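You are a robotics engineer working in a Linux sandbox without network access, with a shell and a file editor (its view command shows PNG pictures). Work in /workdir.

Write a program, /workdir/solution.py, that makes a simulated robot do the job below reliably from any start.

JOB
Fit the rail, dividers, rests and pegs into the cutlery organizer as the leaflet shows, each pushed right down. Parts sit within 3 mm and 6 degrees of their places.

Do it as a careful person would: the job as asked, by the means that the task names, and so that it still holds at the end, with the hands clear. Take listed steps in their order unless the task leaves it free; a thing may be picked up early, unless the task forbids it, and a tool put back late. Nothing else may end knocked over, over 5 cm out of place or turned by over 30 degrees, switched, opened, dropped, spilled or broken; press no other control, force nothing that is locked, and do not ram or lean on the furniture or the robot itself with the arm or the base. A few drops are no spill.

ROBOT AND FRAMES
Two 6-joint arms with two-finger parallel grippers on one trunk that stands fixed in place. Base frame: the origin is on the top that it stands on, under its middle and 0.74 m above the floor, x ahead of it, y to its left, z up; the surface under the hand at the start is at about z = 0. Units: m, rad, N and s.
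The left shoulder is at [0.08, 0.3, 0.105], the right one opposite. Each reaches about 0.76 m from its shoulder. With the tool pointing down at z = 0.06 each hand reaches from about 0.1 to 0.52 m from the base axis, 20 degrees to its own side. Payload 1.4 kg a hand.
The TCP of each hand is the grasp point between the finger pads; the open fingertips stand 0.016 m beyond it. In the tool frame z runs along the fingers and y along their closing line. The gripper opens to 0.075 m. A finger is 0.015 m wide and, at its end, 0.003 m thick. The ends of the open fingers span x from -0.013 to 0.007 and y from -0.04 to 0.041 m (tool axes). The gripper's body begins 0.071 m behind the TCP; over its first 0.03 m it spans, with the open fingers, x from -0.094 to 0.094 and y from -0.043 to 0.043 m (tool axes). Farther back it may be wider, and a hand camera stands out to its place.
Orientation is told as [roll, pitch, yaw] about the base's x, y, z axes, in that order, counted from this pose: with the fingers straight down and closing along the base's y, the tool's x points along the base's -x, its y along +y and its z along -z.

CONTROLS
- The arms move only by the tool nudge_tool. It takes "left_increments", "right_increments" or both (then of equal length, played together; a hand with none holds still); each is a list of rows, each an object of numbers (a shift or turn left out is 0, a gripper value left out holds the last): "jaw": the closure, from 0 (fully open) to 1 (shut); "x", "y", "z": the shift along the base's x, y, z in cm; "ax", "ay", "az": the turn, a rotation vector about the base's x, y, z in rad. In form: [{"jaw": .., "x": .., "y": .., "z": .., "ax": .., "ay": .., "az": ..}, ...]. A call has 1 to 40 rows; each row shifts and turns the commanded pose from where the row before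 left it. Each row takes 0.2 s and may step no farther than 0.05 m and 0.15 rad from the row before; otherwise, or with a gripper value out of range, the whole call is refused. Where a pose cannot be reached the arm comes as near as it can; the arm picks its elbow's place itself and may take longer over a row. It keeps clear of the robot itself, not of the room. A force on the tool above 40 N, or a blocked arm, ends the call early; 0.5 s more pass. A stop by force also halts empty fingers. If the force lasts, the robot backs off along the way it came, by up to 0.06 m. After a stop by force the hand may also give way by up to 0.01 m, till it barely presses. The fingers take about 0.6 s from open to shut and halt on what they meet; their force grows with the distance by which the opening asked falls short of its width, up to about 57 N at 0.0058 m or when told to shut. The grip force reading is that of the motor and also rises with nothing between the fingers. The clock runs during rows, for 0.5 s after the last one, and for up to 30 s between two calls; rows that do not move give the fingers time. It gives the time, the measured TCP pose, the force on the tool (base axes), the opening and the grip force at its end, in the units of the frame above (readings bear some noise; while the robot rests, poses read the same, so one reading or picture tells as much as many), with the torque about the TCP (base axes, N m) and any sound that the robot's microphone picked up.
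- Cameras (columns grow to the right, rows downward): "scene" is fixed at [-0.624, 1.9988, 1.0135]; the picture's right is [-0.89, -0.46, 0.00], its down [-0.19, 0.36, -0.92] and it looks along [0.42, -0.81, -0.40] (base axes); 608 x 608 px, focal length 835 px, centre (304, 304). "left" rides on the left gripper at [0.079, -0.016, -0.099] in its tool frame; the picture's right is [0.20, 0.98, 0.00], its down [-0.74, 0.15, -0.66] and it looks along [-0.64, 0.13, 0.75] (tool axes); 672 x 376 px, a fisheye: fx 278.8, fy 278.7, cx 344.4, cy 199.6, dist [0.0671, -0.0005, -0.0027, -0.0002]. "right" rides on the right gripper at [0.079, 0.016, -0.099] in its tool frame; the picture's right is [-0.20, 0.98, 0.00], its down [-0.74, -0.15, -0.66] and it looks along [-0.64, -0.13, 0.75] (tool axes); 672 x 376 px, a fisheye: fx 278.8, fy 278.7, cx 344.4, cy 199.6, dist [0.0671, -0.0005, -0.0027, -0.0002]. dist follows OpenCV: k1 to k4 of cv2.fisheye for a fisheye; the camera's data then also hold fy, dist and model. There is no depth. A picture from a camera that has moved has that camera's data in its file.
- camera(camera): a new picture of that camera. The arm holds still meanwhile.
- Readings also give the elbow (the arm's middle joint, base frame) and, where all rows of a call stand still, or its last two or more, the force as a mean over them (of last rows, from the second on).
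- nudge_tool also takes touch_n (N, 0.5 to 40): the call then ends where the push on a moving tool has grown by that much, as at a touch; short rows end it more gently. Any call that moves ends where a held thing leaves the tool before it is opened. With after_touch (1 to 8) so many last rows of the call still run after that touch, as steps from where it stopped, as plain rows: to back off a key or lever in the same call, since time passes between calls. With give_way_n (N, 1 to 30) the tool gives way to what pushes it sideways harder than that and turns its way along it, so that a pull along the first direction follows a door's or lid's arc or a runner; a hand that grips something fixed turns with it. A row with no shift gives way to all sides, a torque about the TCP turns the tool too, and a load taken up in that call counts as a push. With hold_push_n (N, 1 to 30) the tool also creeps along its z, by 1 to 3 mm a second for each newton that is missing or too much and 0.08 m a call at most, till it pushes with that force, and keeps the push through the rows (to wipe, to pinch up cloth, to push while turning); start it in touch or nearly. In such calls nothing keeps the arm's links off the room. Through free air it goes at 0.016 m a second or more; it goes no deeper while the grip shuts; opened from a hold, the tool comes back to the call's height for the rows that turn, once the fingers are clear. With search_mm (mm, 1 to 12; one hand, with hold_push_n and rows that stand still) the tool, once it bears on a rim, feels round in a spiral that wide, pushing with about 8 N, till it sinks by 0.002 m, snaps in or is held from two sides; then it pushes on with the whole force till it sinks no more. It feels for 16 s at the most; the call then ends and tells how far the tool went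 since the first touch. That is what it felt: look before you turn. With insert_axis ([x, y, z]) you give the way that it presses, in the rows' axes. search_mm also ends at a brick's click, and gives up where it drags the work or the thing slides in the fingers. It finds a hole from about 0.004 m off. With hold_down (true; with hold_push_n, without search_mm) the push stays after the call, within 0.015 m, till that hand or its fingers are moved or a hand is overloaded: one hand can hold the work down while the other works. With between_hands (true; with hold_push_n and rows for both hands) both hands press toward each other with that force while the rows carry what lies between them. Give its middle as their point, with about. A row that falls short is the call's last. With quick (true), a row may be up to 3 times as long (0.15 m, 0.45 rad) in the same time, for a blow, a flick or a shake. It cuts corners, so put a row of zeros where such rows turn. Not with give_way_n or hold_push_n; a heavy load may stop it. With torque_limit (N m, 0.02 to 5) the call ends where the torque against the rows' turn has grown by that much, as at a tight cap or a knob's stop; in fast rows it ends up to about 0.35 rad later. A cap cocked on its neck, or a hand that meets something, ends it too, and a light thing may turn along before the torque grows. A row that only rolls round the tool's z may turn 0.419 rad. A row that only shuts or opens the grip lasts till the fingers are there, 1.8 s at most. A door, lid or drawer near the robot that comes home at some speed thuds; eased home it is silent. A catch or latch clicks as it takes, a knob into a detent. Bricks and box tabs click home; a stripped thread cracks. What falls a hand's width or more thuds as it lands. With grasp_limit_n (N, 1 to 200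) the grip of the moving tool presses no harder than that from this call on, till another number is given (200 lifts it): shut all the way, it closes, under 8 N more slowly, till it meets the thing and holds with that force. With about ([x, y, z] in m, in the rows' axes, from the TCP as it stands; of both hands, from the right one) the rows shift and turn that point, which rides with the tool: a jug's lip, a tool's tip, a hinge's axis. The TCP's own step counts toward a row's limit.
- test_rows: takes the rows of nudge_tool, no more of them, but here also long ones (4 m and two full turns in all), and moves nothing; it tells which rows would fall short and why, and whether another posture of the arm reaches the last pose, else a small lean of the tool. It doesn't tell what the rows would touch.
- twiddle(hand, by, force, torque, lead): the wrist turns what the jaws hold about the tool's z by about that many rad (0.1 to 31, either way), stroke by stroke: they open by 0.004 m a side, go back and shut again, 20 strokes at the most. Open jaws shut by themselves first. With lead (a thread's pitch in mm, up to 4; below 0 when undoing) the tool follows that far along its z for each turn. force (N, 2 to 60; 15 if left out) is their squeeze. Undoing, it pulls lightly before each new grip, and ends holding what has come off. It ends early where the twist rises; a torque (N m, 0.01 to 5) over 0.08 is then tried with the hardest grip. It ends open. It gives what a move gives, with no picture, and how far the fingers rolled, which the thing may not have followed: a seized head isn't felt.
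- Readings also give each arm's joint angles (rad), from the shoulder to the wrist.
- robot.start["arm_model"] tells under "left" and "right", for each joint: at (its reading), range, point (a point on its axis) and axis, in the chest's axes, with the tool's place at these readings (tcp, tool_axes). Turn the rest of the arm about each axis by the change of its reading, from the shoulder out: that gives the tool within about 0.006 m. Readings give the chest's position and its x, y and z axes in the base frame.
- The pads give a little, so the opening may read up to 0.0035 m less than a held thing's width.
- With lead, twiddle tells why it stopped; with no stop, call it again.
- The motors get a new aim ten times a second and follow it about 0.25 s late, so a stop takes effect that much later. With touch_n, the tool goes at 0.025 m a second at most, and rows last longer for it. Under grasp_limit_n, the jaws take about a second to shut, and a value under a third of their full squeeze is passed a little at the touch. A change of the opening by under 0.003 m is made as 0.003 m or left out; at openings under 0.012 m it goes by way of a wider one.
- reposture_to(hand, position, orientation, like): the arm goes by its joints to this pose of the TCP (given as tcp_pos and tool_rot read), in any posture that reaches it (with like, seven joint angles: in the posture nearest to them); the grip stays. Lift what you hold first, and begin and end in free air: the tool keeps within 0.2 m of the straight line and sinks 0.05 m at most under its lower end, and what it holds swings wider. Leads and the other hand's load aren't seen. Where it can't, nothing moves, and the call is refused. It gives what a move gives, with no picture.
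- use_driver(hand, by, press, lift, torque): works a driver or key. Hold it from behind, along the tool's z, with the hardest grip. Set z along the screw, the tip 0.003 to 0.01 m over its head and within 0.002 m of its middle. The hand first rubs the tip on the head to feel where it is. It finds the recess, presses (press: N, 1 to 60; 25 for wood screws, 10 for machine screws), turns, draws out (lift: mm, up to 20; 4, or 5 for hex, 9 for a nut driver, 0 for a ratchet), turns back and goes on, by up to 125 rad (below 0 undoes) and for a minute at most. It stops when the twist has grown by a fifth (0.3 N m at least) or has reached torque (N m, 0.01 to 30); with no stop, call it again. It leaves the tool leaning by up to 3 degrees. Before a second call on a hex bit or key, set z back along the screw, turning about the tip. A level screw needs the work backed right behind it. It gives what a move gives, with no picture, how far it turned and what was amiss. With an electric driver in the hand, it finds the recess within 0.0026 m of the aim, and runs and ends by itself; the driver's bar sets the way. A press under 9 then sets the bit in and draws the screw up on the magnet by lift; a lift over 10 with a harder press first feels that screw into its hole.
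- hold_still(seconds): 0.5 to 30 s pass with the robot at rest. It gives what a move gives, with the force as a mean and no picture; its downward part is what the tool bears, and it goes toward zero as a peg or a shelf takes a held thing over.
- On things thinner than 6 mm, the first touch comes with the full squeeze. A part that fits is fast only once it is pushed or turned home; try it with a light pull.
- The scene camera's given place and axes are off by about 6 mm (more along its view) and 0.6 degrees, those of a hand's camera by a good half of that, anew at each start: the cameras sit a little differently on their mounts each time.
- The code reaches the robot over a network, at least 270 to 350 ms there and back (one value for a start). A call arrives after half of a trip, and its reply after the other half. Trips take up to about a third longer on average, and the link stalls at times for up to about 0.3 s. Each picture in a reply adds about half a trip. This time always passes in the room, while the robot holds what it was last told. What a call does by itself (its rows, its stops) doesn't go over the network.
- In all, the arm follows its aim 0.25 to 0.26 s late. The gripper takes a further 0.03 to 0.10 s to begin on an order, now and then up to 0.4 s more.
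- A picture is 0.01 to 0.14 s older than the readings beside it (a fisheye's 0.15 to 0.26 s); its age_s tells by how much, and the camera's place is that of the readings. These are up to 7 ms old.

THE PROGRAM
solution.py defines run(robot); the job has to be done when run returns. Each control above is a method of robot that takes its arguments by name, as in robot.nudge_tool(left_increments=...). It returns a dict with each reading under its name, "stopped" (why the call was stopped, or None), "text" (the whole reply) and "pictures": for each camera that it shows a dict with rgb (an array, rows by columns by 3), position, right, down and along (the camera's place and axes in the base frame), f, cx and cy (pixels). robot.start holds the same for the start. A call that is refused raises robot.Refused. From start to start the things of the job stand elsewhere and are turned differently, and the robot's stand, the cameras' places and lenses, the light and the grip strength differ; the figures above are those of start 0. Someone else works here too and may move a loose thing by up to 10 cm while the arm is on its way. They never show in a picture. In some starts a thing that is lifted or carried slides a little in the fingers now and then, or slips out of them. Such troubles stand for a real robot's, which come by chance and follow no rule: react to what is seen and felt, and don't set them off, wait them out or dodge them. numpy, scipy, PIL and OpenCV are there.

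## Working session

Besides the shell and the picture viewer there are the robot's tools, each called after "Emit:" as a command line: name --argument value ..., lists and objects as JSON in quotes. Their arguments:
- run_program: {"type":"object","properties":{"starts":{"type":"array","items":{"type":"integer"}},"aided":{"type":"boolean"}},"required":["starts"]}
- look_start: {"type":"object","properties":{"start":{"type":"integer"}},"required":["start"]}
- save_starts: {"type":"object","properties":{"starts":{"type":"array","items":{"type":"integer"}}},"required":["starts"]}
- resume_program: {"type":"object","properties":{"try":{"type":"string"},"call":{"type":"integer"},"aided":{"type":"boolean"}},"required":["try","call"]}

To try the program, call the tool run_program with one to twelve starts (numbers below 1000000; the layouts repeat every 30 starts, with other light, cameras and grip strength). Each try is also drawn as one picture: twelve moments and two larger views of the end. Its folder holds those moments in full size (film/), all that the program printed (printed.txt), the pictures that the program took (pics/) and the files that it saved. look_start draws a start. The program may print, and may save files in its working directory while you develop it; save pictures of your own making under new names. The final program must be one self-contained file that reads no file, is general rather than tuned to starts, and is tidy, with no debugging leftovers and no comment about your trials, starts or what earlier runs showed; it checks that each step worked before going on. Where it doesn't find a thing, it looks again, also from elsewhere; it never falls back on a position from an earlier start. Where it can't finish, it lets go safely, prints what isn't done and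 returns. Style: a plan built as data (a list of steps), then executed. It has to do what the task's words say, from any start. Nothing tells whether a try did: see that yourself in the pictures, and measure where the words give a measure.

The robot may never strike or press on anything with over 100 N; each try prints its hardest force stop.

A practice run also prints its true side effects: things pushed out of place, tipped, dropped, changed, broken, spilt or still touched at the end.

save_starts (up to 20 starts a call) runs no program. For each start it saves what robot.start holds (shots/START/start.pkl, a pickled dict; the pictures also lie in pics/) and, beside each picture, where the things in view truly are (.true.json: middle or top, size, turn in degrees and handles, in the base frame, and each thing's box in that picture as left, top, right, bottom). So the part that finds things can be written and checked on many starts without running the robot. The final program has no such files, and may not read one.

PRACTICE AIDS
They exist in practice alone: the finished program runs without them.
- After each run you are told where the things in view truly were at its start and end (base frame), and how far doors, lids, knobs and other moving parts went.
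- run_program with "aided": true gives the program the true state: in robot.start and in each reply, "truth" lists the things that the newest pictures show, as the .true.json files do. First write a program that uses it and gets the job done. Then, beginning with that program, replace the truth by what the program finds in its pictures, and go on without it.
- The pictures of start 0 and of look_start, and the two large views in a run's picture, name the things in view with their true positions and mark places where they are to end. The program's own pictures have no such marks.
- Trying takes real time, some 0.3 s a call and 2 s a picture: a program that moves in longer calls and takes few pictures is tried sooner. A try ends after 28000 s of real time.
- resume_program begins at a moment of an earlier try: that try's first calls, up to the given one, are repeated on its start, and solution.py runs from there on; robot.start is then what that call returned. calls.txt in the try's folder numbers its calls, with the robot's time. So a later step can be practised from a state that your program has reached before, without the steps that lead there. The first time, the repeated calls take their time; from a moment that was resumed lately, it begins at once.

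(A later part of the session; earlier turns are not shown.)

```bash
cd /workdir; wc -l src/* dev/*; cat src/a_head.py src/b_shapes.py
```

```text
   130 src/a_head.py
   176 src/b_shapes.py
   223 src/c_vision.py
    74 src/d_belief.py
   177 src/e_hand.py
   122 src/f_room.py
   365 src/g_bench.py
   191 src/h_plan.py
   273 src/i_job.py
     2 dev/cal1.pkl
    35 dev/cal1.py
    58 dev/cal2.py
     6 dev/cal3.py
   120 dev/e1.py
    23 dev/e2.py
   130 dev/e3.py
    10 dev/e4.py
     4 dev/ed.py
    48 dev/edge.py
    79 dev/ex_base.py
    16 dev/f1.py
     9 dev/fing1.py
    19 dev/fing2.py
     8 dev/fr1.py
    14 dev/fr2.py
    18 dev/fr3.py
    58 dev/geo1.py
    45 dev/geo2.py
    32 dev/geo3.py
    23 dev/geo4.py
    13 dev/geo5.py
    27 dev/geo6.py
    43 dev/geo7.py
    26 dev/geo8.py
    27 dev/geo9.py
    16 dev/h1.py
    12 dev/h2.py
    23 dev/h3.py
    40 dev/kin0.py
    14 dev/layouts.py
    64 dev/lib.py
    10 dev/m1.py
    20 dev/m2.py
    15 dev/m3.py
     3 dev/mk.sh
    13 dev/mont.py
   171 dev/obs2.pkl
    10 dev/p1.py
    13 dev/plot.py
    12 dev/poses1.pkl
     6 dev/poses2.pkl
     1 dev/poses3.pkl
     3 dev/poses4.pkl
    22 dev/q.py
    31 dev/show.py
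    14 dev/t1.py
    17 dev/t2.py
     4 dev/tr.sh
    98 dev/trace.py
    39 dev/view.py
    26 dev/x1.py
    27 dev/x2.py
    24 dev/x3.py
    15 dev/x4.py
    23 dev/x5.py
    24 dev/x6.py
    70 dev/x_common.py
  3504 total
"""Assemble the cutlery organizer: rail, dividers, rests and pegs, in the leaflet's order.

The arm's readings are some millimetres and degrees off, so every part is placed by
sight: the hand camera fits solid models of the things to their edges, and those fits
also calibrate the arms as the work goes on. Lengths are in metres, angles in radians.
"""
import collections
import contextlib
import functools
import itertools
import math

import cv2
import numpy as np

MM = 1e-3
DEG = math.pi / 180
HANDS = ("left", "right")
UP = np.array([0.0, 0.0, 1.0])


class Trouble(Exception):
    """Something didn't go as it should; the text says what."""


class Lost(Trouble):
    """A thing isn't where it was thought to be."""

    def __init__(self, thing):
        super().__init__(f"the {thing.name} isn't where it was")
        self.thing = thing


# ---------------------------------------------------------------- poses

def rotation(vector):
    return cv2.Rodrigues(np.asarray(vector, float))[0]


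def rotvec(matrix):
    axis = np.array([matrix[2, 1] - matrix[1, 2], matrix[0, 2] - matrix[2, 0], matrix[1, 0] - matrix[0, 1]]) / 2
    sine, cosine = np.linalg.norm(axis), (np.trace(matrix[:3, :3]) - 1) / 2
    if cosine < -0.99:
        return cv2.Rodrigues(np.array(matrix[:3, :3]))[0].ravel()
    return axis if sine < 1e-9 else axis * math.atan2(sine, cosine) / sine


def pose(position=(0, 0, 0), turn=(0, 0, 0)):
    result = np.eye(4)
    result[:3, :3] = rotation(turn) if np.ndim(turn) == 1 else turn
    result[:3, 3] = position
    return result


def shift(x=0.0, y=0.0, z=0.0):
    return pose((x, y, z))


def turn(x=0.0, y=0.0, z=0.0):
    return pose(turn=(x, y, z))


def flat(x, y, yaw, z=0.0):
    return pose((x, y, z), (0, 0, yaw))


def yaw_of(frame):
    return math.atan2(frame[1, 0], frame[0, 0])


def inverse(frame):
    return np.linalg.inv(frame)


def carry(frame, points):
    """The points as the frame holds them; a stack of frames gives a stack of point sets."""
    origin = frame[:3, 3] if frame.ndim == 2 else frame[..., None, :3, 3]
    return np.asarray(points) @ frame[..., :3, :3].swapaxes(-1, -2) + origin


def twist(frame):
    """A small pose as six numbers: rotation vector, then shift."""
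    return np.concatenate([rotvec(frame), frame[:3, 3]])


def untwist(numbers):
    return pose(numbers[3:], numbers[:3])


def skew(vector):
    x, y, z = vector
    return np.array([[0, -z, y], [z, 0, -x], [-y, x, 0]])


def adjoint(frame):
    result = np.zeros((6, 6))
    result[:3, :3] = result[3:, 3:] = frame[:3, :3]
    result[3:, :3] = skew(frame[:3, 3]) @ frame[:3, :3]
    return result


def spread(degrees, millimetres, axes=np.eye(4)):
    """Covariance of a twist whose turns and shifts along these axes have the given deviations."""
    root = adjoint(axes) * np.concatenate([np.broadcast_to(degrees, 3) * DEG, np.broadcast_to(millimetres, 3) * MM])
    return root @ root.T


def level(frame):
    """The base's axes as seen from the frame."""
    return pose(turn=frame[:3, :3].T)


def unit(vectors):
    return vectors / np.maximum(np.linalg.norm(vectors, axis=-1, keepdims=True), 1e-12)


def norm(vector):
    return float(np.linalg.norm(vector))


def wrap(angle):
    return (angle + math.pi) % (2 * math.pi) - math.pi


def along(corners, spacing):
    """Evenly spaced points on a line through the corners; the first three numbers of each are its place."""
    corners = np.array(corners, float)
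    marks = np.cumsum(np.linalg.norm(np.diff(corners[:, :3], axis=0, prepend=corners[:1, :3]), axis=1))
    stops = np.linspace(0, marks[-1], math.ceil(marks[-1] / spacing) + 1)
    return np.stack([np.interp(stops, marks, column) for column in corners.T], 1)

# ---------------------------------------------------------------- shapes

class Shape:
    """A solid of boxes, upright rods and drilled holes, given in mm in its own frame.

    A box is (x0, x1, y0, y1, z0, z1), a rod (x, y, radius, z0, z1), a hole (x, y, radius, z).
    `tone` names the picture channel in which the solid stands out. A part that is carried has
    `balls` (x, y, z, radius) that outline it, and looks the same at each of `turns` turns about z.
    """

    def __init__(self, boxes=(), rods=(), holes=(), tone="wood", balls=(), turns=1):
        self.boxes = np.array(boxes, float).reshape(-1, 3, 2) * MM
        self.rods = np.array(rods, float).reshape(-1, 5) * MM
        self.holes = np.array(holes, float).reshape(-1, 4) * MM
        self.balls = np.array(balls, float).reshape(-1, 4) * MM
        self.tone, self.turns = tone, np.array([turn(z=2 * math.pi * k / turns) for k in range(turns)])
        staves = [[(x - r * a, x + r * a), (y - r * b, y + r * b), (z0, z1)]
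                  for x, y, r, z0, z1 in self.rods for a, b in ((0.92, 0.38), (0.7, 0.7), (0.38, 0.92))]
        self.solids = np.concatenate([self.boxes, np.reshape(staves, (-1, 3, 2))])
        self.low, self.high = self.solids[:, :, 0].min(0), self.solids[:, :, 1].max(0)
        self.corners = np.array(list(itertools.product(*zip(self.low, self.high))))
        self.edges = self._box_edges()

    def contains(self, points):
        inside = (points[:, None] > self.solids[:, :, 0]) & (points[:, None] < self.solids[:, :, 1])
        return inside.all(2).any(1)

    def _box_edges(self):
        """Points on the outer edges: place, direction, the two faces' normals and the spacing."""
        axes, found = np.eye(3), [np.zeros((0, 13))]
        for box, axis, ends in itertools.product(self.boxes, range(3), itertools.product((0, 1), repeat=2)):
            length = box[axis, 1] - box[axis, 0]
            count = max(1, round(length / (1.5 * MM)))
            across = [k for k in range(3) if k != axis]
            points = np.zeros((count, 3))
            points[:, axis] = box[axis, 0] + (np.arange(count) + 0.5) * length / count
            points[:, across] = box[across, ends]
            first, second = (axes[k] * (2 * end - 1) for k, end in zip(across, ends))
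            for way in (first + second, first - second, second - first):
                points = points[~self.contains(points + 0.2 * MM * way)]
            tail = np.concatenate([axes[axis], first, second, [length / count]])
            found.append(np.hstack([points, np.tile(tail, (len(points), 1))]))
        return np.vstack(found)

    def outline(self, eye, up):
        """Edge points that face `eye`: place, step along the edge, and the way to its brighter side."""
        edges = [self.edges]
        angles = np.arange(32) * math.pi / 16
        ring = np.stack([np.cos(angles), np.sin(angles), 0 * angles], 1)
        tangent = np.cross(UP, ring)
        for x, y, radius, z0, z1 in self.rods:
            for z, end in ((z0, -1), (z1, 1)):
                edges.append(np.hstack([(x, y, z) + radius * ring, tangent, ring,
                                        np.tile([0, 0, end, radius * math.pi / 16], (32, 1))]))
        places, ways, first, second, steps = np.split(np.vstack(edges), [3, 6, 9, 12], axis=1)
        sight = unit(eye - places)
        facing = np.stack([(sight * first).sum(1), (sight * second).sum(1)], 1)
        faces_up = np.stack([first @ up, second @ up], 1) > 0.7
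        seen = facing > 0.03
        loose = len(self.balls) > 0
        lit = seen & faces_up & (seen[:, ::-1] | (not loose)) if self.tone == "wood" else seen & ~seen[:, ::-1]
        bright = -(lit[:, :1] * second + lit[:, 1:] * first)
        keep = seen.any(1) & ((places[:, 2] > 1 * MM) | loose)
        parts = [(places[keep], (ways * steps)[keep], bright[keep])]
        for x, y, radius, z0, z1 in self.rods:
            offset = eye[:2] - (x, y)
            if norm(offset) > 1.5 * radius:
                heights = np.arange(z0 + MM, z1, 1.5 * MM)
                for side in (-1, 1):
                    angle = math.atan2(offset[1], offset[0]) + side * math.acos(radius / norm(offset))
                    out = np.tile([math.cos(angle), math.sin(angle), 0], (len(heights), 1))
                    parts.append(((x, y, 0) + radius * out + heights[:, None] * UP, 0 * out + 1.5 * MM * UP, -out))
        for x, y, radius, z in self.holes:
            parts.append(((x, y, z) + radius * ring, tangent * radius * math.pi / 6, ring))
        return [np.vstack(column) for column in zip(*parts)]

    def hides(self, points, eye):
        """Which of the points this solid hides from the eye."""
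        hidden = crosses(points, eye, np.stack([self.low, self.high], 1)[None])
        hidden[hidden] = crosses(points[hidden], eye, self.solids)
        return hidden

    def distance(self, points, limit):
        """How far the points are from this solid; a rough figure where that is over the limit."""
        result = np.linalg.norm(points - np.clip(points, self.low, self.high), axis=-1)
        near = result < limit
        close = points[near][:, None]
        outside = close - np.clip(close, self.solids[:, :, 0], self.solids[:, :, 1])
        result[near] = np.sqrt(np.einsum("nbk,nbk->nb", outside, outside).min(1))
        return result


class Fingertips:
    """The outline of the two open fingers, as the hand's camera sees it, in the tool frame."""

    tone = "dark"

    def __init__(self, corners, opening):
        corners = np.array(corners, float) * MM + (0, opening / 2, 0)
        places = np.concatenate([np.linspace(a, b, 20, endpoint=False) + (b - a) / 40 for a, b in zip(corners, corners[1:])])
        steps = np.repeat(np.diff(corners, axis=0) / 20, 20, axis=0)
        inward = unit(corners[[0, -1]].mean(0) - places)
        self.parts = [np.vstack([part, part * (1, -1, 1)]) for part in (places, steps, inward)]

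    def outline(self, eye, up):
        return self.parts

    def hides(self, points, eye):
        return np.zeros(len(points), bool)


def crosses(points, eye, boxes):
    """Whether the line from each point to the eye passes through one of the boxes."""
    sight = eye - points
    sight = 1 / np.where(abs(sight) < 1e-9, 1e-9, sight)
    enter, leave = np.zeros((len(points), len(boxes))), 1.0
    for k in range(3):
        a = (boxes[:, k, 0] + 0.25 * MM - points[:, k, None]) * sight[:, k, None]
        b = (boxes[:, k, 1] - 0.25 * MM - points[:, k, None]) * sight[:, k, None]
        enter, leave = np.maximum(enter, np.minimum(a, b)), np.minimum(leave, np.maximum(a, b))
    return (enter < leave).any(1)


def between(start, end, gaps, width=7.2):
    """The stretches that remain of start..end when gaps are cut at these places."""
    marks = [start] + [gap + side * width / 2 for gap in gaps for side in (-1, 1)] + [end]
    return list(zip(marks[::2], marks[1::2]))


def plate(length, notches, open_upward, tone="wood"):
    """A plate along x, 6 mm thick and 44 mm high, with its origin in the middle of its lower edge."""
    whole, cut = ((0, 22), (22, 44)) if open_upward else ((22, 44), (0, 22))
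    end = length / 2
    boxes = [(-end, end, -2.9, 2.9, *whole)] + [(*piece, -2.9, 2.9, *cut) for piece in between(-end, end, notches)]
    return Shape(boxes, tone=tone, balls=along([(3 - end, 0, 41, 3), (3 - end, 0, 3, 3), (end - 3, 0, 3, 3), (end - 3, 0, 41, 3)], 7))


# The tray's frame is that of the leaflet's view from above: x to the right, y toward the rail.
FLOOR, RIM, RAIL_Y = 15.2, 59.0, 62.0
SLOTS = (-122.0, -64.0, -6.0, 56.0, 118.0)
GRID = {(row, column): (22.5 + 44 * column, 35.5 - 44 * row) for row in range(4) for column in range(4)}
REST_HOLES = ((-152.5, 10.0), (-93.0, 10.0), (-35.0, 10.0))
TRAY = Shape(
    [(-191, 191, -131, 131, 0, FLOOR), (-191, 191, 125.2, 131, 0, RIM), (-191, 191, -131, -125.2, 0, RIM),
     (-191, -185.5, -131, 131, 0, RIM), (185.5, 191, -131, 131, 0, RIM)]
    + [(*piece, 120.2, 125.2, 0, RIM) for piece in between(-185.5, 185.5, SLOTS)]
    + [(*piece, -125.2, -120.2, 0, RIM) for piece in between(-185.5, 185.5, SLOTS[:3])]
    + [(*wall, *piece, 0, RIM) for wall in ((-185.5, -180.3), (180.3, 185.5))
       for piece in between(-125.2, 125.2, [RAIL_Y])],
    holes=[(x, y, 4.1, FLOOR) for x, y in (*GRID.values(), *REST_HOLES)])

# The rack that holds the long plates, and the board with the holder of the short ones.
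RACK_SLOTS = (-60, -20, 20, 60)
RACK = Shape([(-90, 90, -80, 80, 0, 6)]
             + [(*bar, *piece, 0, 20.8) for bar in ((-90, -70), (70, 90)) for piece in between(-80, 80, RACK_SLOTS, 9.5)])
BOARD_TOP = 15.7
PEG_HOLES = tuple(itertools.product((-45, 10), (-55, 0, 55)))
BOARD = Shape([(-130, 35, -90, 90, 0, BOARD_TOP), (40, 130, -90, 90, 0, 6)]
              + [(75, 115, *piece, 0, 20.7) for piece in between(-90, 90, (-35, 35), 9.7)],
              holes=[(x, y, 4.6, BOARD_TOP) for x, y in PEG_HOLES + ((-105, 60), (-105, 0), (-105, -60))])

# Pegs and rests have their origin where the pin leaves the body.
PIN = 10
RAIL = plate(368, SLOTS, True, "cherry")
LONG_DIVIDER = plate(248, [RAIL_Y], False)
SHORT_DIVIDER = plate(73, [-25.5], False)
PIN_BALL = (0, 0, 3 - PIN, 3)
PEG = Shape(rods=[(0, 0, 8.9, 0, 61.7), (0, 0, 7, 1, 65.8)], tone="walnut", turns=24,
            balls=[PIN_BALL] + [(0, 0, z, 9) for z in range(4, 62, 8)])
REST = Shape([(-22.8, 22.8, -8.9, 8.9, 0, 19.7)] + [(x - 2.9, x + 2.9, -8.9, 8.9, 0, 29.8) for x in (-19.9, 0, 19.9)],
             tone="walnut", turns=2,
             balls=[PIN_BALL] + [(x, y, z, 3) for x in (-20, -10, 0, 10, 20) for y in (-6, 6) for z in (3, 27)])
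PINNED = (PEG, REST)
FINGERTIPS = Fingertips([(7, 10.8, -20), (7, 7.3, -11.6), (6.6, 2.8, 15.8), (6.6, 0, 15.8), (-4.4, 0, 15.8),
                         (-18.5, 0.45, 2), (-30.6, 0.45, -16)], 75.1 * MM)
```

```bash
cd /workdir; cat src/c_vision.py src/d_belief.py
```

```text
# ---------------------------------------------------------------- pictures

TONES = ("wood", "cherry", "walnut", "dark")
FINGER_TIP = np.array([(7, 0, 16), (7, 2.8, 16), (-5, 0, 16), (-5, 2.8, 16), (-19, 0, 2), (-19, 2, 2),
                       (7, 0, -12), (7, 7.3, -12), (-28, 0, -12), (-28, 3, -12)]) * MM
FINGER_ROOT = np.array([(7, 0, -12), (7, 7.3, -12), (-28, 0, -12), (-28, 3, -12), (7, 24, -50), (7, 0, -50),
                        (7, 25, -66), (7, 0, -66), (-75, 0, -66), (-75, 10, -66)]) * MM
PALM = np.array([(x, y, z) for x in (7, -90) for y in (-48, 48) for z in (-66, -100)]) * MM


class Picture:
    """One camera picture, with the channels and the edge search that the fits need."""

    def __init__(self, data):
        self.rgb = np.asarray(data["rgb"]).astype(np.float32)
        self.size = np.array(self.rgb.shape[1::-1])
        self.focal = np.array([data["f"], data.get("fy", data["f"])])
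        self.centre = np.array([data["cx"], data["cy"]])
        self.dist = data.get("dist")
        self.given = pose(data["position"], np.stack([data["right"], data["down"], data["along"]], 1))
        self.blind = cv2.dilate((cv2.blur(self.rgb.max(2), (5, 5)) < 6).astype(np.uint8), np.ones((9, 9), np.uint8))
        self._slopes = {}

    def _bend(self, angle):
        if self.dist is None:
            return np.tan(np.minimum(angle, 1.4))
        square, k = np.minimum(angle, 1.6) ** 2, self.dist
        return angle * (1 + square * (k[0] + square * (k[1] + square * (k[2] + square * k[3]))))

    def project(self, points):
        radius = np.maximum(np.hypot(points[..., 0], points[..., 1]), 1e-12)
        scale = self._bend(np.arctan2(radius, points[..., 2])) / radius
        return points[..., :2] * scale[..., None] * self.focal + self.centre

    def rays(self, pixels):
        offset = (np.asarray(pixels) - self.centre) / self.focal
        radius = np.maximum(np.linalg.norm(offset, axis=-1), 1e-12)
        table = np.linspace(0, 1.4, 700)
        angle = np.interp(radius, self._bend(table), table)
        return np.concatenate([offset * (np.sin(angle) / radius)[..., None], np.cos(angle)[..., None]], -1)

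    def cover_gripper(self, mount, opening):
        """Mark the pixels that the hand itself fills; `mount` is the camera's pose in the tool frame."""
        pieces = [(piece + (0, opening / 2, 0)) * (1, side, 1) for piece in (FINGER_TIP, FINGER_ROOT) for side in (-1, 1)]
        mask = np.zeros_like(self.blind)
        for piece in pieces + [PALM]:
            for a, b, c in itertools.combinations(carry(inverse(mount), piece), 3):
                sides = np.linspace([a, b, c], [b, c, a], 5, axis=1).reshape(-1, 3)
                cv2.fillPoly(mask, [np.rint(self.project(sides)).astype(np.int32)], 1)
        self.blind |= cv2.dilate(mask, cv2.getStructuringElement(cv2.MORPH_ELLIPSE, (7, 7)))
        self._slopes.clear()

    def open_at(self, pixels):
        inside = ((pixels > 3) & (pixels < self.size - 4)).all(-1)
        column, row = np.where(inside[..., None], pixels, 0).round().astype(int).T
        return inside & (self.blind[row, column] == 0).T

    def levels(self):
        """Log-scale pictures, one below the other, in which each of the TONES is bright."""
        red, green, blue = cv2.split(self.rgb)
        return np.vstack([np.log(np.maximum(red - 0.3 * blue, 0) + 15),
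                          2.5 * np.log((red + 8) / (green + 8)),
                          1.5 * np.log((red + 8) * (blue + 8) / (green + 8) ** 2),
                          -np.log(self.rgb.max(2) + 15)]).astype(np.float32)

    def slopes(self, blur):
        """Direction of the levels' slope at each pixel, with a length near 1 at clear edges."""
        if blur not in self._slopes:
            known = np.tile(1 - self.blind.astype(np.float32), (len(TONES), 1))
            smooth = cv2.GaussianBlur(self.levels * known, (0, 0), blur) / (cv2.GaussianBlur(known, (0, 0), blur) + 1e-4)
            across, down = (cv2.Sobel(smooth, -1, k, 1 - k) * known * (0.3 * blur) for k in (1, 0))
            length = np.sqrt(across ** 2 + down ** 2 + 0.12 ** 2)
            self._slopes[blur] = cv2.merge([across / length, down / length])
        return self._slopes[blur]

    def find_edges(self, pixels, normals, signed, layer, reach):
        """For each point, the offset along its normal to the likeliest edge, and how clear that is (0 to 1)."""
        step = 0.25 if reach < 3 else 0.5
        offsets = np.arange(-reach - 1.5, reach + 1.6, step, dtype=np.float32)
        line = pixels[:, None].astype(np.float32) + offsets[:, None] * normals[:, None].astype(np.float32)
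        along = (normals[:, None, ::-1] * (1, -1)).astype(np.float32)
        colour = sum(cv2.remap(self.rgb, line + k * along, None, cv2.INTER_CUBIC) for k in (-1.2, 0, 1.2)) / 3
        level = cv2.remap(self.levels, line + layer[:, None], None, cv2.INTER_LINEAR)
        span = round(1.5 / step)
        change = np.linalg.norm(colour[:, span:] - colour[:, :-span], axis=2)
        contrast = change / (np.linalg.norm(colour[:, span:] + colour[:, :-span], axis=2) / 2 + 40)
        wrong_way = signed[:, None] & (level[:, span:] - level[:, :-span] < -0.02)
        offsets = (offsets[span:] + offsets[:-span])[1:-1] / 2
        before, peak, after = change[:, :-2], change[:, 1:-1], change[:, 2:]
        clear = np.clip((contrast[:, 1:-1] - 0.025) / 0.06, 0, 1) * (peak >= before) * (peak > after)
        clear *= np.where(wrong_way[:, 1:-1], 0.15, 1) * np.sqrt(peak / (peak.max(1, keepdims=True) + 1e-6))
        best = np.arange(len(pixels)), (clear * np.exp(-0.5 * (offsets / (0.7 * reach)) ** 2)).argmax(1)
        vertex = 0.5 * (before - after)[best] / np.minimum((before - 2 * peak + after)[best], -1e-6)
        return offsets[best[1]] + step * np.clip(vertex, -1, 1), clear[best]


class Fit:
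    """A model's pose in the camera's frame, how well the picture bears it out, and how sharp it is."""

    def __init__(self, frame, support=0.0, count=0, information=None, cost=0.0):
        self.frame, self.support, self.count, self.information, self.cost = frame, support, count, information, cost

    @property
    def merit(self):
        return self.support * self.count / (self.count + 15) - 0.004 * self.cost


class Contour:
    """The visible edge points of a model at one pose, spaced evenly in the picture.

    A model is a list of (shape, pose in the model's frame). `screens` are the other solids
    that may hide it, as (shape, pose in the camera's frame).
    """

    def __init__(self, picture, model, frame, up, screens, limit):
        self.picture = picture
        pieces = []
        for shape, local in model:
            back = inverse(frame @ local)
            places, steps, bright = shape.outline(back[:3, 3], back[:3, :3] @ up)
            pieces.append((carry(local, places), steps @ local[:3, :3].T, bright @ local[:3, :3].T,
                           np.full(len(places), TONES.index(shape.tone))))
        places, steps, bright, tones = map(np.concatenate, zip(*pieces))
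        points = carry(frame, places)
        pixels = picture.project(points)
        lengths = np.linalg.norm(picture.project(points + steps @ frame[:3, :3].T) - pixels, axis=1)
        lengths *= picture.open_at(pixels) & (points[:, 2] > 0.02)
        keep = self._thin(lengths, max(1.5, lengths.sum() / (2.5 * limit)))
        for shape, where in [(shape, frame @ local) for shape, local in model] + list(screens):
            back = inverse(where)
            keep = keep[~shape.hides(carry(back, points[keep]), back[:3, 3])]
        keep = keep[self._thin(np.ones(len(keep)), max(1, len(keep) / limit))]
        self.places, self.steps, self.bright = places[keep], steps[keep], bright[keep]
        self.signed = self.bright.any(1)
        self.layer = (tones[keep, None] * (0, picture.size[1])).astype(np.float32)

    @staticmethod
    def _thin(lengths, spacing):
        return np.flatnonzero(np.diff(np.floor(np.cumsum(lengths) / spacing), prepend=0))

    def at(self, frame):
        """Pixels, their normals toward the bright side, and the pixels' change with a twist of the pose."""
        points = carry(frame, self.places)
        pixels = self.picture.project(points)
        by_shift = np.stack([(self.picture.project(points + 1e-5 * way) - pixels) / 1e-5 for way in np.eye(3)], 2)
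        in_picture = by_shift @ frame[:3, :3]
        normals = unit(np.einsum("nij,nj->ni", in_picture, self.steps))[:, ::-1] * (1, -1)
        normals[np.einsum("ni,nij,nj->n", normals, in_picture, self.bright) < 0] *= -1
        return pixels, normals, np.concatenate([np.cross(points[:, None], by_shift), by_shift], 2)


def fit_model(picture, model, guess, doubt, up, screens=(), draws=4000, starts=5):
    """Fit the model near `guess` (covariance `doubt`); all poses and `up` are in the camera's frame."""
    contour = Contour(picture, model, guess, up, screens, 260)
    if len(contour.places) < 12:
        return Fit(guess)
    doubt = doubt + 1e-12 * np.eye(6)
    fits = [refine(picture, model, start, guess, doubt, up, screens, (5, 3, 2), 300)
            for start in rough_poses(picture, contour, guess, doubt, draws, starts)]
    best = max(fits, key=lambda fit: fit.merit)
    return refine(picture, model, best.frame, guess, doubt, up, screens, (2, 1.5, 1.2), 900)


def rough_poses(picture, contour, guess, doubt, draws, starts):
    """Try many poses on the blurred picture and give the best few that differ."""
    pixels, normals, motion = contour.at(guess)
    root = np.linalg.cholesky(doubt)
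    motion = (motion @ root).reshape(-1, 6).astype(np.float32)
    gauge = motion.T @ motion / len(pixels)
    random = np.random.default_rng(1)

    def scores(trials, blur):
        moved = (trials.astype(np.float32) @ motion.T).reshape(len(trials), -1, 2) + pixels.astype(np.float32)
        np.clip(moved[..., 1], 0, picture.size[1] - 1, out=moved[..., 1])
        slope = cv2.remap(picture.slopes(blur), moved + contour.layer, None, cv2.INTER_NEAREST)
        across = slope[..., 0] * normals[:, 0].astype(np.float32) + slope[..., 1] * normals[:, 1].astype(np.float32)
        return (across * np.where(contour.signed, abs(across), 0.5 * across)).mean(1) - 0.003 * (trials ** 2).sum(1)

    def distinct(trials, values, count, apart):
        chosen = []
        while len(chosen) < count and np.isfinite(values.max()):
            chosen.append(trials[values.argmax()])
            gaps = trials - chosen[-1]
            values = np.where(((gaps @ gauge) * gaps).sum(1) > apart ** 2, values, -np.inf)
        return np.array(chosen)

    if np.trace(gauge) < 2 ** 2:
        return [guess]
    trials = 1.2 * random.standard_normal((draws, 6))
    trials[0] = 0
    leaders = distinct(trials, scores(trials, 3.5 if np.trace(gauge) > 8 ** 2 else 2), 4 * starts, 4)
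    for blur, width in ((3.5, 2.5), (2, 1.5), (2, 1), (1.2, 0.7)):
        near = np.linalg.cholesky(np.linalg.inv(gauge / width ** 2 + 2 * np.eye(6)))
        trials = leaders[:, None] + random.standard_normal((len(leaders), 60, 6)) @ near.T
        trials[:, 0] = leaders
        values = scores(trials.reshape(-1, 6), blur).reshape(len(leaders), -1)
        leaders = trials[np.arange(len(leaders)), values.argmax(1)]
    return [untwist(root @ trial) @ guess for trial in distinct(leaders, values.max(1), starts, 2.5)]


def refine(picture, model, frame, guess, doubt, up, screens, reaches, limit):
    """Pull the pose onto the nearest edges, by robust least squares."""
    contour = Contour(picture, model, frame, up, screens, limit)
    if len(contour.places) < 12:
        return Fit(frame)
    prior = np.linalg.inv(doubt)
    for reach in reaches:
        pixels, normals, motion = contour.at(frame)
        offsets, clear = picture.find_edges(pixels, normals, contour.signed, contour.layer, reach)
        rows, away, step = np.einsum("ni,nij->nj", normals, motion), twist(frame @ inverse(guess)), np.zeros(6)
        trust = min(1, 100 / len(pixels)) / (0.25 * reach) ** 2
        for _ in range(5):
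            weights = trust * clear / (1 + ((offsets - rows @ step) / (0.3 * reach)) ** 2) ** 2
            information = rows.T @ (rows * weights[:, None])
            step = np.linalg.solve(information + prior, rows.T @ (weights * offsets) - prior @ away)
        frame = untwist(step) @ frame
    tolerance = np.hypot(0.55, 0.2 * MM * np.linalg.norm(rows[:, 3:], axis=1))
    support = np.average(np.minimum(2 * clear, 1) * np.exp(-0.5 * ((offsets - rows @ step) / tolerance) ** 2),
                         weights=np.where(contour.signed, 1, 0.6))
    return Fit(frame, support, len(pixels), information, (away + step) @ prior @ (away + step))


# ---------------------------------------------------------------- what is known

class Belief:
    """One Kalman filter over the pose errors of all nodes: arm joints, cameras and things."""

    def __init__(self):
        self.nodes, self.covariance = [], np.zeros((0, 0))

    def relation(self, viewer, node):
        """The node's pose in the viewer's frame, and how its twist there depends on the errors."""
        back = inverse(viewer.frame)
        return back @ node.frame, adjoint(back) @ (node.jacobian() - viewer.jacobian())

    def doubt(self, jacobian):
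        return jacobian @ self.covariance @ jacobian.T

    def absorb(self, jacobian, doubt, step, information):
        """Take in a fit that moved by `step` from a guess with covariance `doubt`."""
        link = self.covariance @ jacobian.T
        corrections = link @ np.linalg.solve(doubt, step)
        self.covariance -= link @ np.linalg.solve(np.eye(6) + information @ doubt, information) @ link.T
        self.covariance = (self.covariance + self.covariance.T) / 2
        for node in self.nodes:
            node.error = node.error @ untwist(corrections[node.slots])


class Node:
    """A frame that hangs on a parent frame by a nominal pose and an estimated error."""

    def __init__(self, belief, parent, local, doubt):
        self.belief, self.slots = belief, slice(6 * len(belief.nodes), 6 * len(belief.nodes) + 6)
        belief.nodes.append(self)
        belief.covariance = np.pad(belief.covariance, (0, 6))
        self.put(parent, local, doubt)

    @property
    def own(self):
        return self.local @ self.error

    @property
    def frame(self):
        return self.own if self.parent is None else self.parent.frame @ self.own

    def jacobian(self):
        result = np.zeros((6, len(self.belief.covariance))) if self.parent is None else self.parent.jacobian()
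        result[:, self.slots] += adjoint(self.frame)
        return result

    def put(self, parent, local, doubt):
        """Forget what was known of this node and start from a new guess."""
        self.parent, self.local, self.error = parent, local, np.eye(4)
        self.fade(0, doubt)

    def fade(self, kept, doubt):
        """Let the error drift: keep this share of it, and fill its covariance up toward `doubt`."""
        self.error = untwist(kept * twist(self.error))
        self.belief.covariance[self.slots] *= kept
        self.belief.covariance[:, self.slots] *= kept
        self.blur((1 - kept ** 2) * doubt)

    def blur(self, doubt):
        self.belief.covariance[self.slots, self.slots] += doubt


class Thing(Node):
    """A solid on the table, in a fixture or in a hand."""

    def __init__(self, belief, name, shape, parent, local, doubt):
        super().__init__(belief, parent, local, doubt)
        self.name, self.shape = name, shape

    def balls_in(self, frame):
        return np.hstack([carry(inverse(frame) @ self.frame, self.shape.balls[:, :3]), self.shape.balls[:, 3:]])
```

```bash
cd /workdir; cat src/e_hand.py src/f_room.py
```

```text
# ---------------------------------------------------------------- arms

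UPPER_ARM, FOREARM, WRIST, TOOL = 0.264, (0.245, 0.06), 0.074, np.array([0.044, 0, 0.1663])
DOWN = pose(turn=np.diag([-1.0, 1.0, -1.0]))
FLANGE = DOWN @ pose(TOOL)
JOINT_AXES = np.eye(3)[[2, 1, 1, 1, 0, 2]]
JOINT_SPINS = np.array([np.pad(skew(axis), (0, 1)) for axis in JOINT_AXES])
JOINT_PLACES = np.array([shift(), shift(0.02), shift(z=UPPER_ARM), shift(FOREARM[0], 0, FOREARM[1]), shift(z=-WRIST), shift()])
JOINT_DOUBTS = (1.0, 1.2, 1.2, 3.0, 1.5, 1.5)
STRAIGHT_ELBOW = math.atan2(FOREARM[1], FOREARM[0]) - math.pi / 2
WANDER = spread(0.25, 1.0)
FULL_OPENING = 75.5 * MM
MOST_TRIM = 0.02

# A tremor of the joints that hardly moves the TCP, but keeps their friction from holding the tool off its way.
TREMOR = np.array([0.008, 0.014, -0.014, 0.014, -0.014, -0.014])

# Balls (x, y, z, radius) that outline a finger, the gripper's body and the camera, in the tool frame.
FINGER_BALLS = MM * np.vstack([
    along([(6, 1.5, 15, 1.4), (6, 6, -12, 1.5), (6, 10, -20, 2), (5, 22, -50, 3), (5, 23, -64, 4)], 6),
    along([(6, 1.5, -4, 1.5), (5, 3, -60, 3)], 9),
    along([(-3.6, 1.5, 15, 1.4), (-17.5, 1.5, 1, 1.5), (-29.5, 3, -17, 2), (-44, 5, -31, 3), (-64, 7, -48, 4),
           (-92, 9, -66, 5)], 7),
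    along([(-8, 4, -4, 1.5), (-12, 8, -22, 2), (-28, 15, -50, 4)], 9)])
BODY_BALLS = MM * np.vstack([
    along([(6, -40, -72, 8), (-96, -40, -72, 8), (-96, 40, -72, 8), (6, 40, -72, 8), (6, -40, -72, 8)], 18),
    [(x, y, -86, 24) for x in (-78, -44, -10) for y in (-25, 0, 25)],
    [(-43, 0, z, 38) for z in (-115, -145, -175)]])
CAMERA_BALLS = MM * np.array([(87, 16, -110, 21), (62, 12, -120, 13), (40, 9, -120, 13), (18, 6, -120, 13)])
NO_BALLS = np.zeros((0, 4))
ARM_RADIUS = 0.04


def links(joints):
    angles = np.asarray(joints)[..., None, None]
    return JOINT_PLACES + np.sin(angles) * JOINT_SPINS + (1 - np.cos(angles)) * (JOINT_SPINS @ JOINT_SPINS)


class Hand:
    """An arm with its gripper and camera.

    Joint angles are kept as turns about JOINT_AXES. A pose is "read" as the motors report it,
    or "true" as the belief has it. The robot is told only steps, and its soft joints sag, so `aim`
    holds the angles at which the arm would now rest in free air, and is trimmed by the readings.
    The kinematics take single poses or stacks of them.
    """

    def __init__(self, robot, belief, name):
        self.robot, self.name, self.side = robot, name, 1 if name == "left" else -1
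        self.foot = np.array([0.06, 0.3 * self.side, 0.105])
        ranges = np.array(robot.start["arm_model"][name]["range"])
        self.low, self.high = np.sort([self._turns(column) for column in ranges.T], axis=0)
        self.low[2] = max(self.low[2], STRAIGHT_ELBOW + 0.25)
        self.chain = [Node(belief, None, pose(self.foot), spread((0.5, 1.0, 0.3), 5))]
        for axis, doubt in zip(JOINT_AXES, JOINT_DOUBTS):
            self.chain.append(Node(belief, self.chain[-1], np.eye(4), spread(axis * doubt + 0.05, 0.4)))
        self.tool = Node(belief, self.chain[-1], FLANGE, WANDER)
        mount = turn(z=-self.side * 11.67 * DEG) @ turn(y=-41.07 * DEG) @ turn(z=90 * DEG)
        self.camera = Node(belief, self.tool, shift(0.0792, -0.0163 * self.side, -0.099) @ mount, spread(0.35, (2, 2, 4.5)))
        self.home = np.array([1.15 * self.side, -0.15, 0.0, -0.4, 0.0, 0.0])
        self.joints = self.load = self.view = None
        self.take(robot.start)
        self.reset_aim()

    def _turns(self, angles):
        heading, shoulder, _, elbow, bend, swing, roll = angles
        return np.array([-self.side * heading, shoulder, elbow - math.pi / 2, bend - math.pi / 2,
                         self.side * (swing - math.pi / 2), self.side * roll])

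    def take(self, reply):
        """Follow the readings of a reply."""
        joints = self._turns(reply[self.name + "_joint angles"])
        if self.joints is not None:
            self.tool.fade(math.exp(-norm(joints - self.joints) / 0.8), WANDER)
        self.joints = joints
        for node, link in zip(self.chain[1:], links(joints)):
            node.local = link
        self.opening = reply[self.name + "_gripper_width"]
        self.force = np.array(reply[self.name + "_ft_force"])
        if norm(self.force) > 8:
            self.tool.blur(WANDER * (norm(self.force) / 12) ** 2)

    def reset_aim(self):
        self.aim, self.trim = self.joints, np.zeros(6)

    def trim_aim(self):
        """Take in what the arm falls short by in free air; the limit keeps an unseen contact from building up."""
        step = np.clip(self.trim + 0.6 * (self.joints - self.aim), -MOST_TRIM, MOST_TRIM) - self.trim
        self.aim, self.trim = self.aim + step, self.trim + step

    def read_pose(self, joints):
        return functools.reduce(np.matmul, np.moveaxis(links(joints), -3, 0), pose(self.foot)) @ FLANGE

    def true_frames(self, joints):
        """The true frames of the foot, of the six joints and of the tool."""
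        frames = [self.chain[0].frame]
        for node, link in zip(self.chain[1:], np.moveaxis(links(joints), -3, 0)):
            frames.append(frames[-1] @ link @ node.error)
        return frames + [frames[-1] @ FLANGE @ self.tool.error]

    def true_pose(self, joints):
        return self.true_frames(joints)[-1]

    def _joints_for(self, read):
        x, y, z = np.moveaxis(read[..., :3, 3] - read[..., :3, :3] @ TOOL - self.foot, -1, 0)
        heading = np.arctan2(y, x)
        rows = np.moveaxis((read @ DOWN)[..., :3, :3], (-2, -1), (0, 1))
        ahead, aside = np.cos(heading) * rows[0] + np.sin(heading) * rows[1], np.cos(heading) * rows[1] - np.sin(heading) * rows[0]
        pitch = np.arctan2(ahead[2], rows[2, 2])
        out, up = np.hypot(x, y) - JOINT_PLACES[1, 0, 3] + WRIST * np.sin(pitch), z + WRIST * np.cos(pitch)
        forearm = math.hypot(*FOREARM)
        bend = np.arccos(np.clip((out ** 2 + up ** 2 - UPPER_ARM ** 2 - forearm ** 2) / (2 * UPPER_ARM * forearm), -1, 1))
        shoulder = np.arctan2(out, up) - np.arctan2(forearm * np.sin(bend), UPPER_ARM + forearm * np.cos(bend))
        elbow = bend + STRAIGHT_ELBOW
        return np.stack([heading, shoulder, elbow, pitch - shoulder - elbow,
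                         np.arcsin(np.clip(-aside[2], -1, 1)), np.arctan2(aside[0], aside[1])], -1)

    def solve(self, goal):
        """Joint angles that truly bring the tool to `goal`; out of reach, their slack is negative."""
        joints = self._joints_for(goal)
        for _ in range(3):
            joints = self._joints_for(goal @ inverse(self.true_pose(joints)) @ self.read_pose(joints))
        return joints

    def slack(self, joints):
        """How far the nearest joint is from its stop."""
        return (np.minimum(joints - self.low, self.high - joints) * (1, 1, 0.5, 1, 1, 1)).min(-1)

    def balls(self, joints, opening, load):
        """Balls (x, y, z, radius) round the gripper with its load, the forearm and the upper arm."""
        frames, body = self.true_frames(joints), np.vstack([BODY_BALLS, CAMERA_BALLS * (1, -self.side, 1, 1), load])
        shut = np.vstack([FINGER_BALLS, FINGER_BALLS * (1, -1, 1, 1), body])
        sides = np.repeat([(0, 0.5, 0), (0, -0.5, 0), (0, 0, 0)], [len(FINGER_BALLS)] * 2 + [len(body)], axis=0)
        shoulder, elbow, wrist = (frame[..., :3, 3] for frame in frames[2:5])
        groups = ((carry(frames[-1], shut[:, :3] + np.multiply.outer(opening, sides)), shut[:, 3:]),
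                  (np.linspace(wrist, elbow, 6, axis=-2), ARM_RADIUS), (np.linspace(elbow, shoulder, 6, axis=-2), ARM_RADIUS))
        return [np.concatenate([centres, radii + 0 * centres[..., :1]], -1) for centres, radii in groups]

    def load_balls(self):
        return NO_BALLS if self.load is None else self.load.balls_in(self.tool.frame)

    def play(self, path=(), jaw=None, pace=1.0, pause=0):
        """Move the aim through a list of joint angles, then stand still for `pause` rows."""
        poses = [self.read_pose(self.aim)]
        for start, end in zip([self.aim, *path], path):
            count = 1
            while True:
                steps = self.read_pose(np.linspace(start, end, count + 1))
                size = max(max(norm(b[:3, 3] - a[:3, 3]) / 0.04, norm(rotvec(b @ inverse(a))) / 0.13)
                           for a, b in zip(steps, steps[1:])) / pace
                if size <= 1:
                    break
                count = max(count + 1, math.ceil(count * size))
            poses.extend(steps[1:])
        shifts = np.diff([np.round(frame[:3, 3] * 100, 2) for frame in poses], axis=0)  # the robot takes whole 0.1 mm
        rows = [dict(zip(("x", "y", "z", "ax", "ay", "az"), map(float, (*step, *rotvec(b @ inverse(a))))))
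                for step, a, b in zip(shifts, poses, poses[1:])] + [{"x": 0.0} for _ in range(pause)]
        rows = rows or [{}]
        if jaw is not None:
            rows[0]["jaw"] = min(1.0, max(0.0, 1 - jaw / FULL_OPENING))
        for first in range(0, len(rows), 40):
            reply = self.robot.nudge_tool(**{self.name + "_increments": rows[first:first + 40]})
            self.take(reply)
            if reply["stopped"] or "out of reach" in reply["text"]:
                self.reset_aim()
                raise Trouble(f"the {self.name} arm was stopped: {reply['stopped'] or 'out of reach'}")
        self.aim = path[-1] if len(path) else self.aim

    def creep(self, poses):
        """Move the tool exactly through these true poses, one to a row, with a tremor that dies away at the end."""
        path = self.solve(np.array([*poses] + [poses[-1]] * max(3, 8 - len(poses))))
        if self.slack(path).min() < 0:
            raise Trouble(f"the {self.name} arm is at the end of its reach")
        beats = np.arange(len(path))[::-1]
        self.play(list(path + np.outer((-1) ** beats * np.minimum(beats / 5, 1), TREMOR)), pause=1)


# ---------------------------------------------------------------- room to move

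MAST = Shape([(-50, 50, -50, 50, 0, 70), (-250, 35, -40, 40, 0, 900)])
ARM_BASE = Shape([(-38, 38, -102, 102, 0, 12), (-42, 42, -42, 42, 0, 130)])
RESTING_ARM = Shape([(-60, 50, -85, 50, 100, 450), (0, 260, 0, 500, 200, 450)])
LEAFLET = Shape([(0, 200, -320, 320, 0, 310)])
UNSEEN = Shape([(-100, 700, -900, 900, 0, 95), (530, 700, -900, 900, 0, 300),
                (-300, 0, 420, 900, 0, 900), (-300, 0, -900, -420, 0, 900)])
SURROUNDINGS = Shape([(680, 900, -1200, 1200, 0, 900), (-300, 0, 720, 1200, 0, 900), (-300, 0, -1200, -720, 0, 900)])
LEAFLET_LEAN = 26 * DEG
FAR = 0.025
BERTHS = (0.024, 0.015, 0.007)
RAISE = np.array([0, -0.8, 0.1, 0.2, 0, 0])


class Room:
    """Tells how near an arm would come to the table, the things and the robot, and finds ways round them.

    Only one arm works at a time; the other is taken to be at its home.
    """

    def __init__(self, hands, things):
        self.hands, self.things = hands, things
        self.robot = [(MAST, np.eye(4))] + [(ARM_BASE, shift(*hand.foot[:2])) for hand in hands]
        self.fences = [(UNSEEN, np.eye(4))]
        self.random = np.random.default_rng(0)

    def solids(self, skip=()):
        return self.robot + self.fences + [(thing.shape, thing.frame) for thing in self.things if thing not in skip]

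    @staticmethod
    def ball_gaps(balls, solids):
        """The gap between each ball and the nearest solid; gaps over FAR are told as FAR."""
        centres, radii = balls[..., :3], balls[..., 3]
        gaps = np.full(radii.shape, FAR)
        low, high = (centres - radii[..., None]).reshape(-1, 3).min(0), (centres + radii[..., None]).reshape(-1, 3).max(0)
        for shape, frame in solids:
            corners = carry(frame, shape.corners)
            if (corners.min(0) < high + FAR).all() and (corners.max(0) > low - FAR).all():
                gaps = np.minimum(gaps, shape.distance(carry(inverse(frame), centres), FAR + radii) - radii)
        return gaps

    def gap(self, hand, joints, opening, load=NO_BALLS, skip=()):
        """The smallest gap round the arm at each of a stack of joint angles."""
        gripper, forearm, upper_arm = hand.balls(joints, opening, load)
        balls = np.concatenate([gripper, forearm], -2)
        other_arm = RESTING_ARM, np.diag([1, -hand.side, 1, 1]) @ shift(hand.foot[0], abs(hand.foot[1]))
        gaps = np.minimum(self.ball_gaps(balls, self.solids(skip) + [other_arm]), balls[..., 2] - balls[..., 3])
        offsets = gripper[..., None, :3] - upper_arm[..., None, :, :3]
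        own = np.sqrt(np.einsum("...k,...k", offsets, offsets)).min(-1) - gripper[..., 3] - ARM_RADIUS
        return np.minimum(gaps.min(-1), own.min(-1))

    def gap_now(self, hand):
        return self.gap(hand, hand.joints, hand.opening, hand.load_balls(), [hand.load])

    def route(self, hand, goal, opening, berth):
        """Joint angles that lead to the goal with a berth that narrows only toward the ends, or None."""
        load, skip = hand.load_balls(), [hand.load]
        ends = np.array([hand.aim, goal])
        end_poses = hand.true_pose(ends)
        end_gaps = self.gap(hand, ends, opening, load, skip)
        probes = np.vstack([[(0, 0, 0), (0.09, 0, -0.11), (-0.09, 0, -0.07)], load[::max(1, len(load) // 4), :3]])

        def free(a, b):
            sweep = np.linalg.norm(np.diff(carry(hand.true_pose(np.linspace(a, b, 5)), probes), axis=0), axis=2).sum(0).max()
            steps = np.linspace(a, b, 3 + int(sweep / 0.008))
            away = np.linalg.norm(hand.true_pose(steps)[:, None, :3, 3] - end_poses[:, :3, 3], axis=2)
            needed = np.minimum((end_gaps - 0.7 * MM + 0.25 * np.maximum(away - 0.03, 0)).min(1), berth)
            return all((self.gap(hand, steps[some], opening, load, skip) >= needed[some]).all()
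                       for some in (slice(2, None, 5), slice(None)))

        if free(*ends):
            return [goal]
        trees = [[[ends[0]]], [[ends[1]]]]
        for attempt in range(300):
            side = attempt % 2
            if attempt < 8:
                stem, joints = trees[side][0], hand.solve(shift(z=0.025 * (attempt // 2 + 1)) @ end_poses[side])
            else:
                stem = trees[side][self.random.integers(len(trees[side]))]
                jump = self.random.uniform(0.03, min(0.6, 0.1 + attempt / 300)) * (RAISE + 0.5 * self.random.standard_normal(6))
                joints = np.clip(stem[-1] + jump, hand.low + 0.07, hand.high - 0.07)
            if hand.slack(joints) < 0.02 or not free(stem[-1], joints):
                continue
            trees[side].append(stem + [joints])
            partners = sorted(trees[1 - side], key=lambda branch: 0.05 * norm(branch[-1] - joints) - hand.true_pose(branch[-1])[2, 3])
            for partner in partners[:2]:
                if free(joints, partner[-1]):
                    path = (stem + [joints] + partner[::-1])[::1 - 2 * side]
                    for k in range(len(path) - 2, 0, -1):
                        if free(path[k - 1], path[k + 1]):
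                            del path[k]
                    return path[1:]
        return None

    def paced(self, hand, path, opening):
        """The path cut into steps of one row each, the shorter the nearer the arm is to something."""
        corners = np.array([hand.aim, *path])
        fine = np.vstack([np.linspace(a, b, 2 + int(norm(b - a) / 0.02))[1:] for a, b in zip(corners, corners[1:])])
        places = hand.true_pose(np.vstack([corners[:1], fine]))[:, :3, 3]
        lengths = np.maximum(np.linalg.norm(np.diff(places, axis=0), axis=1),
                             0.25 * abs(np.diff(fine, axis=0, prepend=corners[:1])).max(1))
        to_corner = np.linalg.norm(places[1:, None] - hand.true_pose(corners)[:, :3, 3], axis=2).min(1)
        strides = np.minimum(1.5 * self.gap(hand, fine, opening, hand.load_balls(), [hand.load]), 0.01 + 0.6 * to_corner)
        rows = np.append(0, np.cumsum(lengths / np.clip(strides, 0.007, 0.035)))
        marks = np.linspace(0, rows[-1], math.ceil(rows[-1]) + 1)[1:]
        return list(np.stack([np.interp(marks, rows, column) for column in np.vstack([corners[:1], fine]).T], 1))

    def travel(self, hand, goal, jaw=None):
        """Take the arm to these joint angles, after the other has gone home."""
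        for other in self.hands:
            if other is not hand and goal is not hand.home and norm(other.aim - other.home) > 0.12:
                self.travel(other, other.home)
        opening = max(hand.opening, jaw or 0)
        for berth in BERTHS:
            path = self.route(hand, goal, opening, berth)
            if path:
                hand.play(self.paced(hand, path, opening), jaw=jaw, pause=2)
                return hand.reset_aim()
        raise Trouble(f"no free way for the {hand.name} arm")
```

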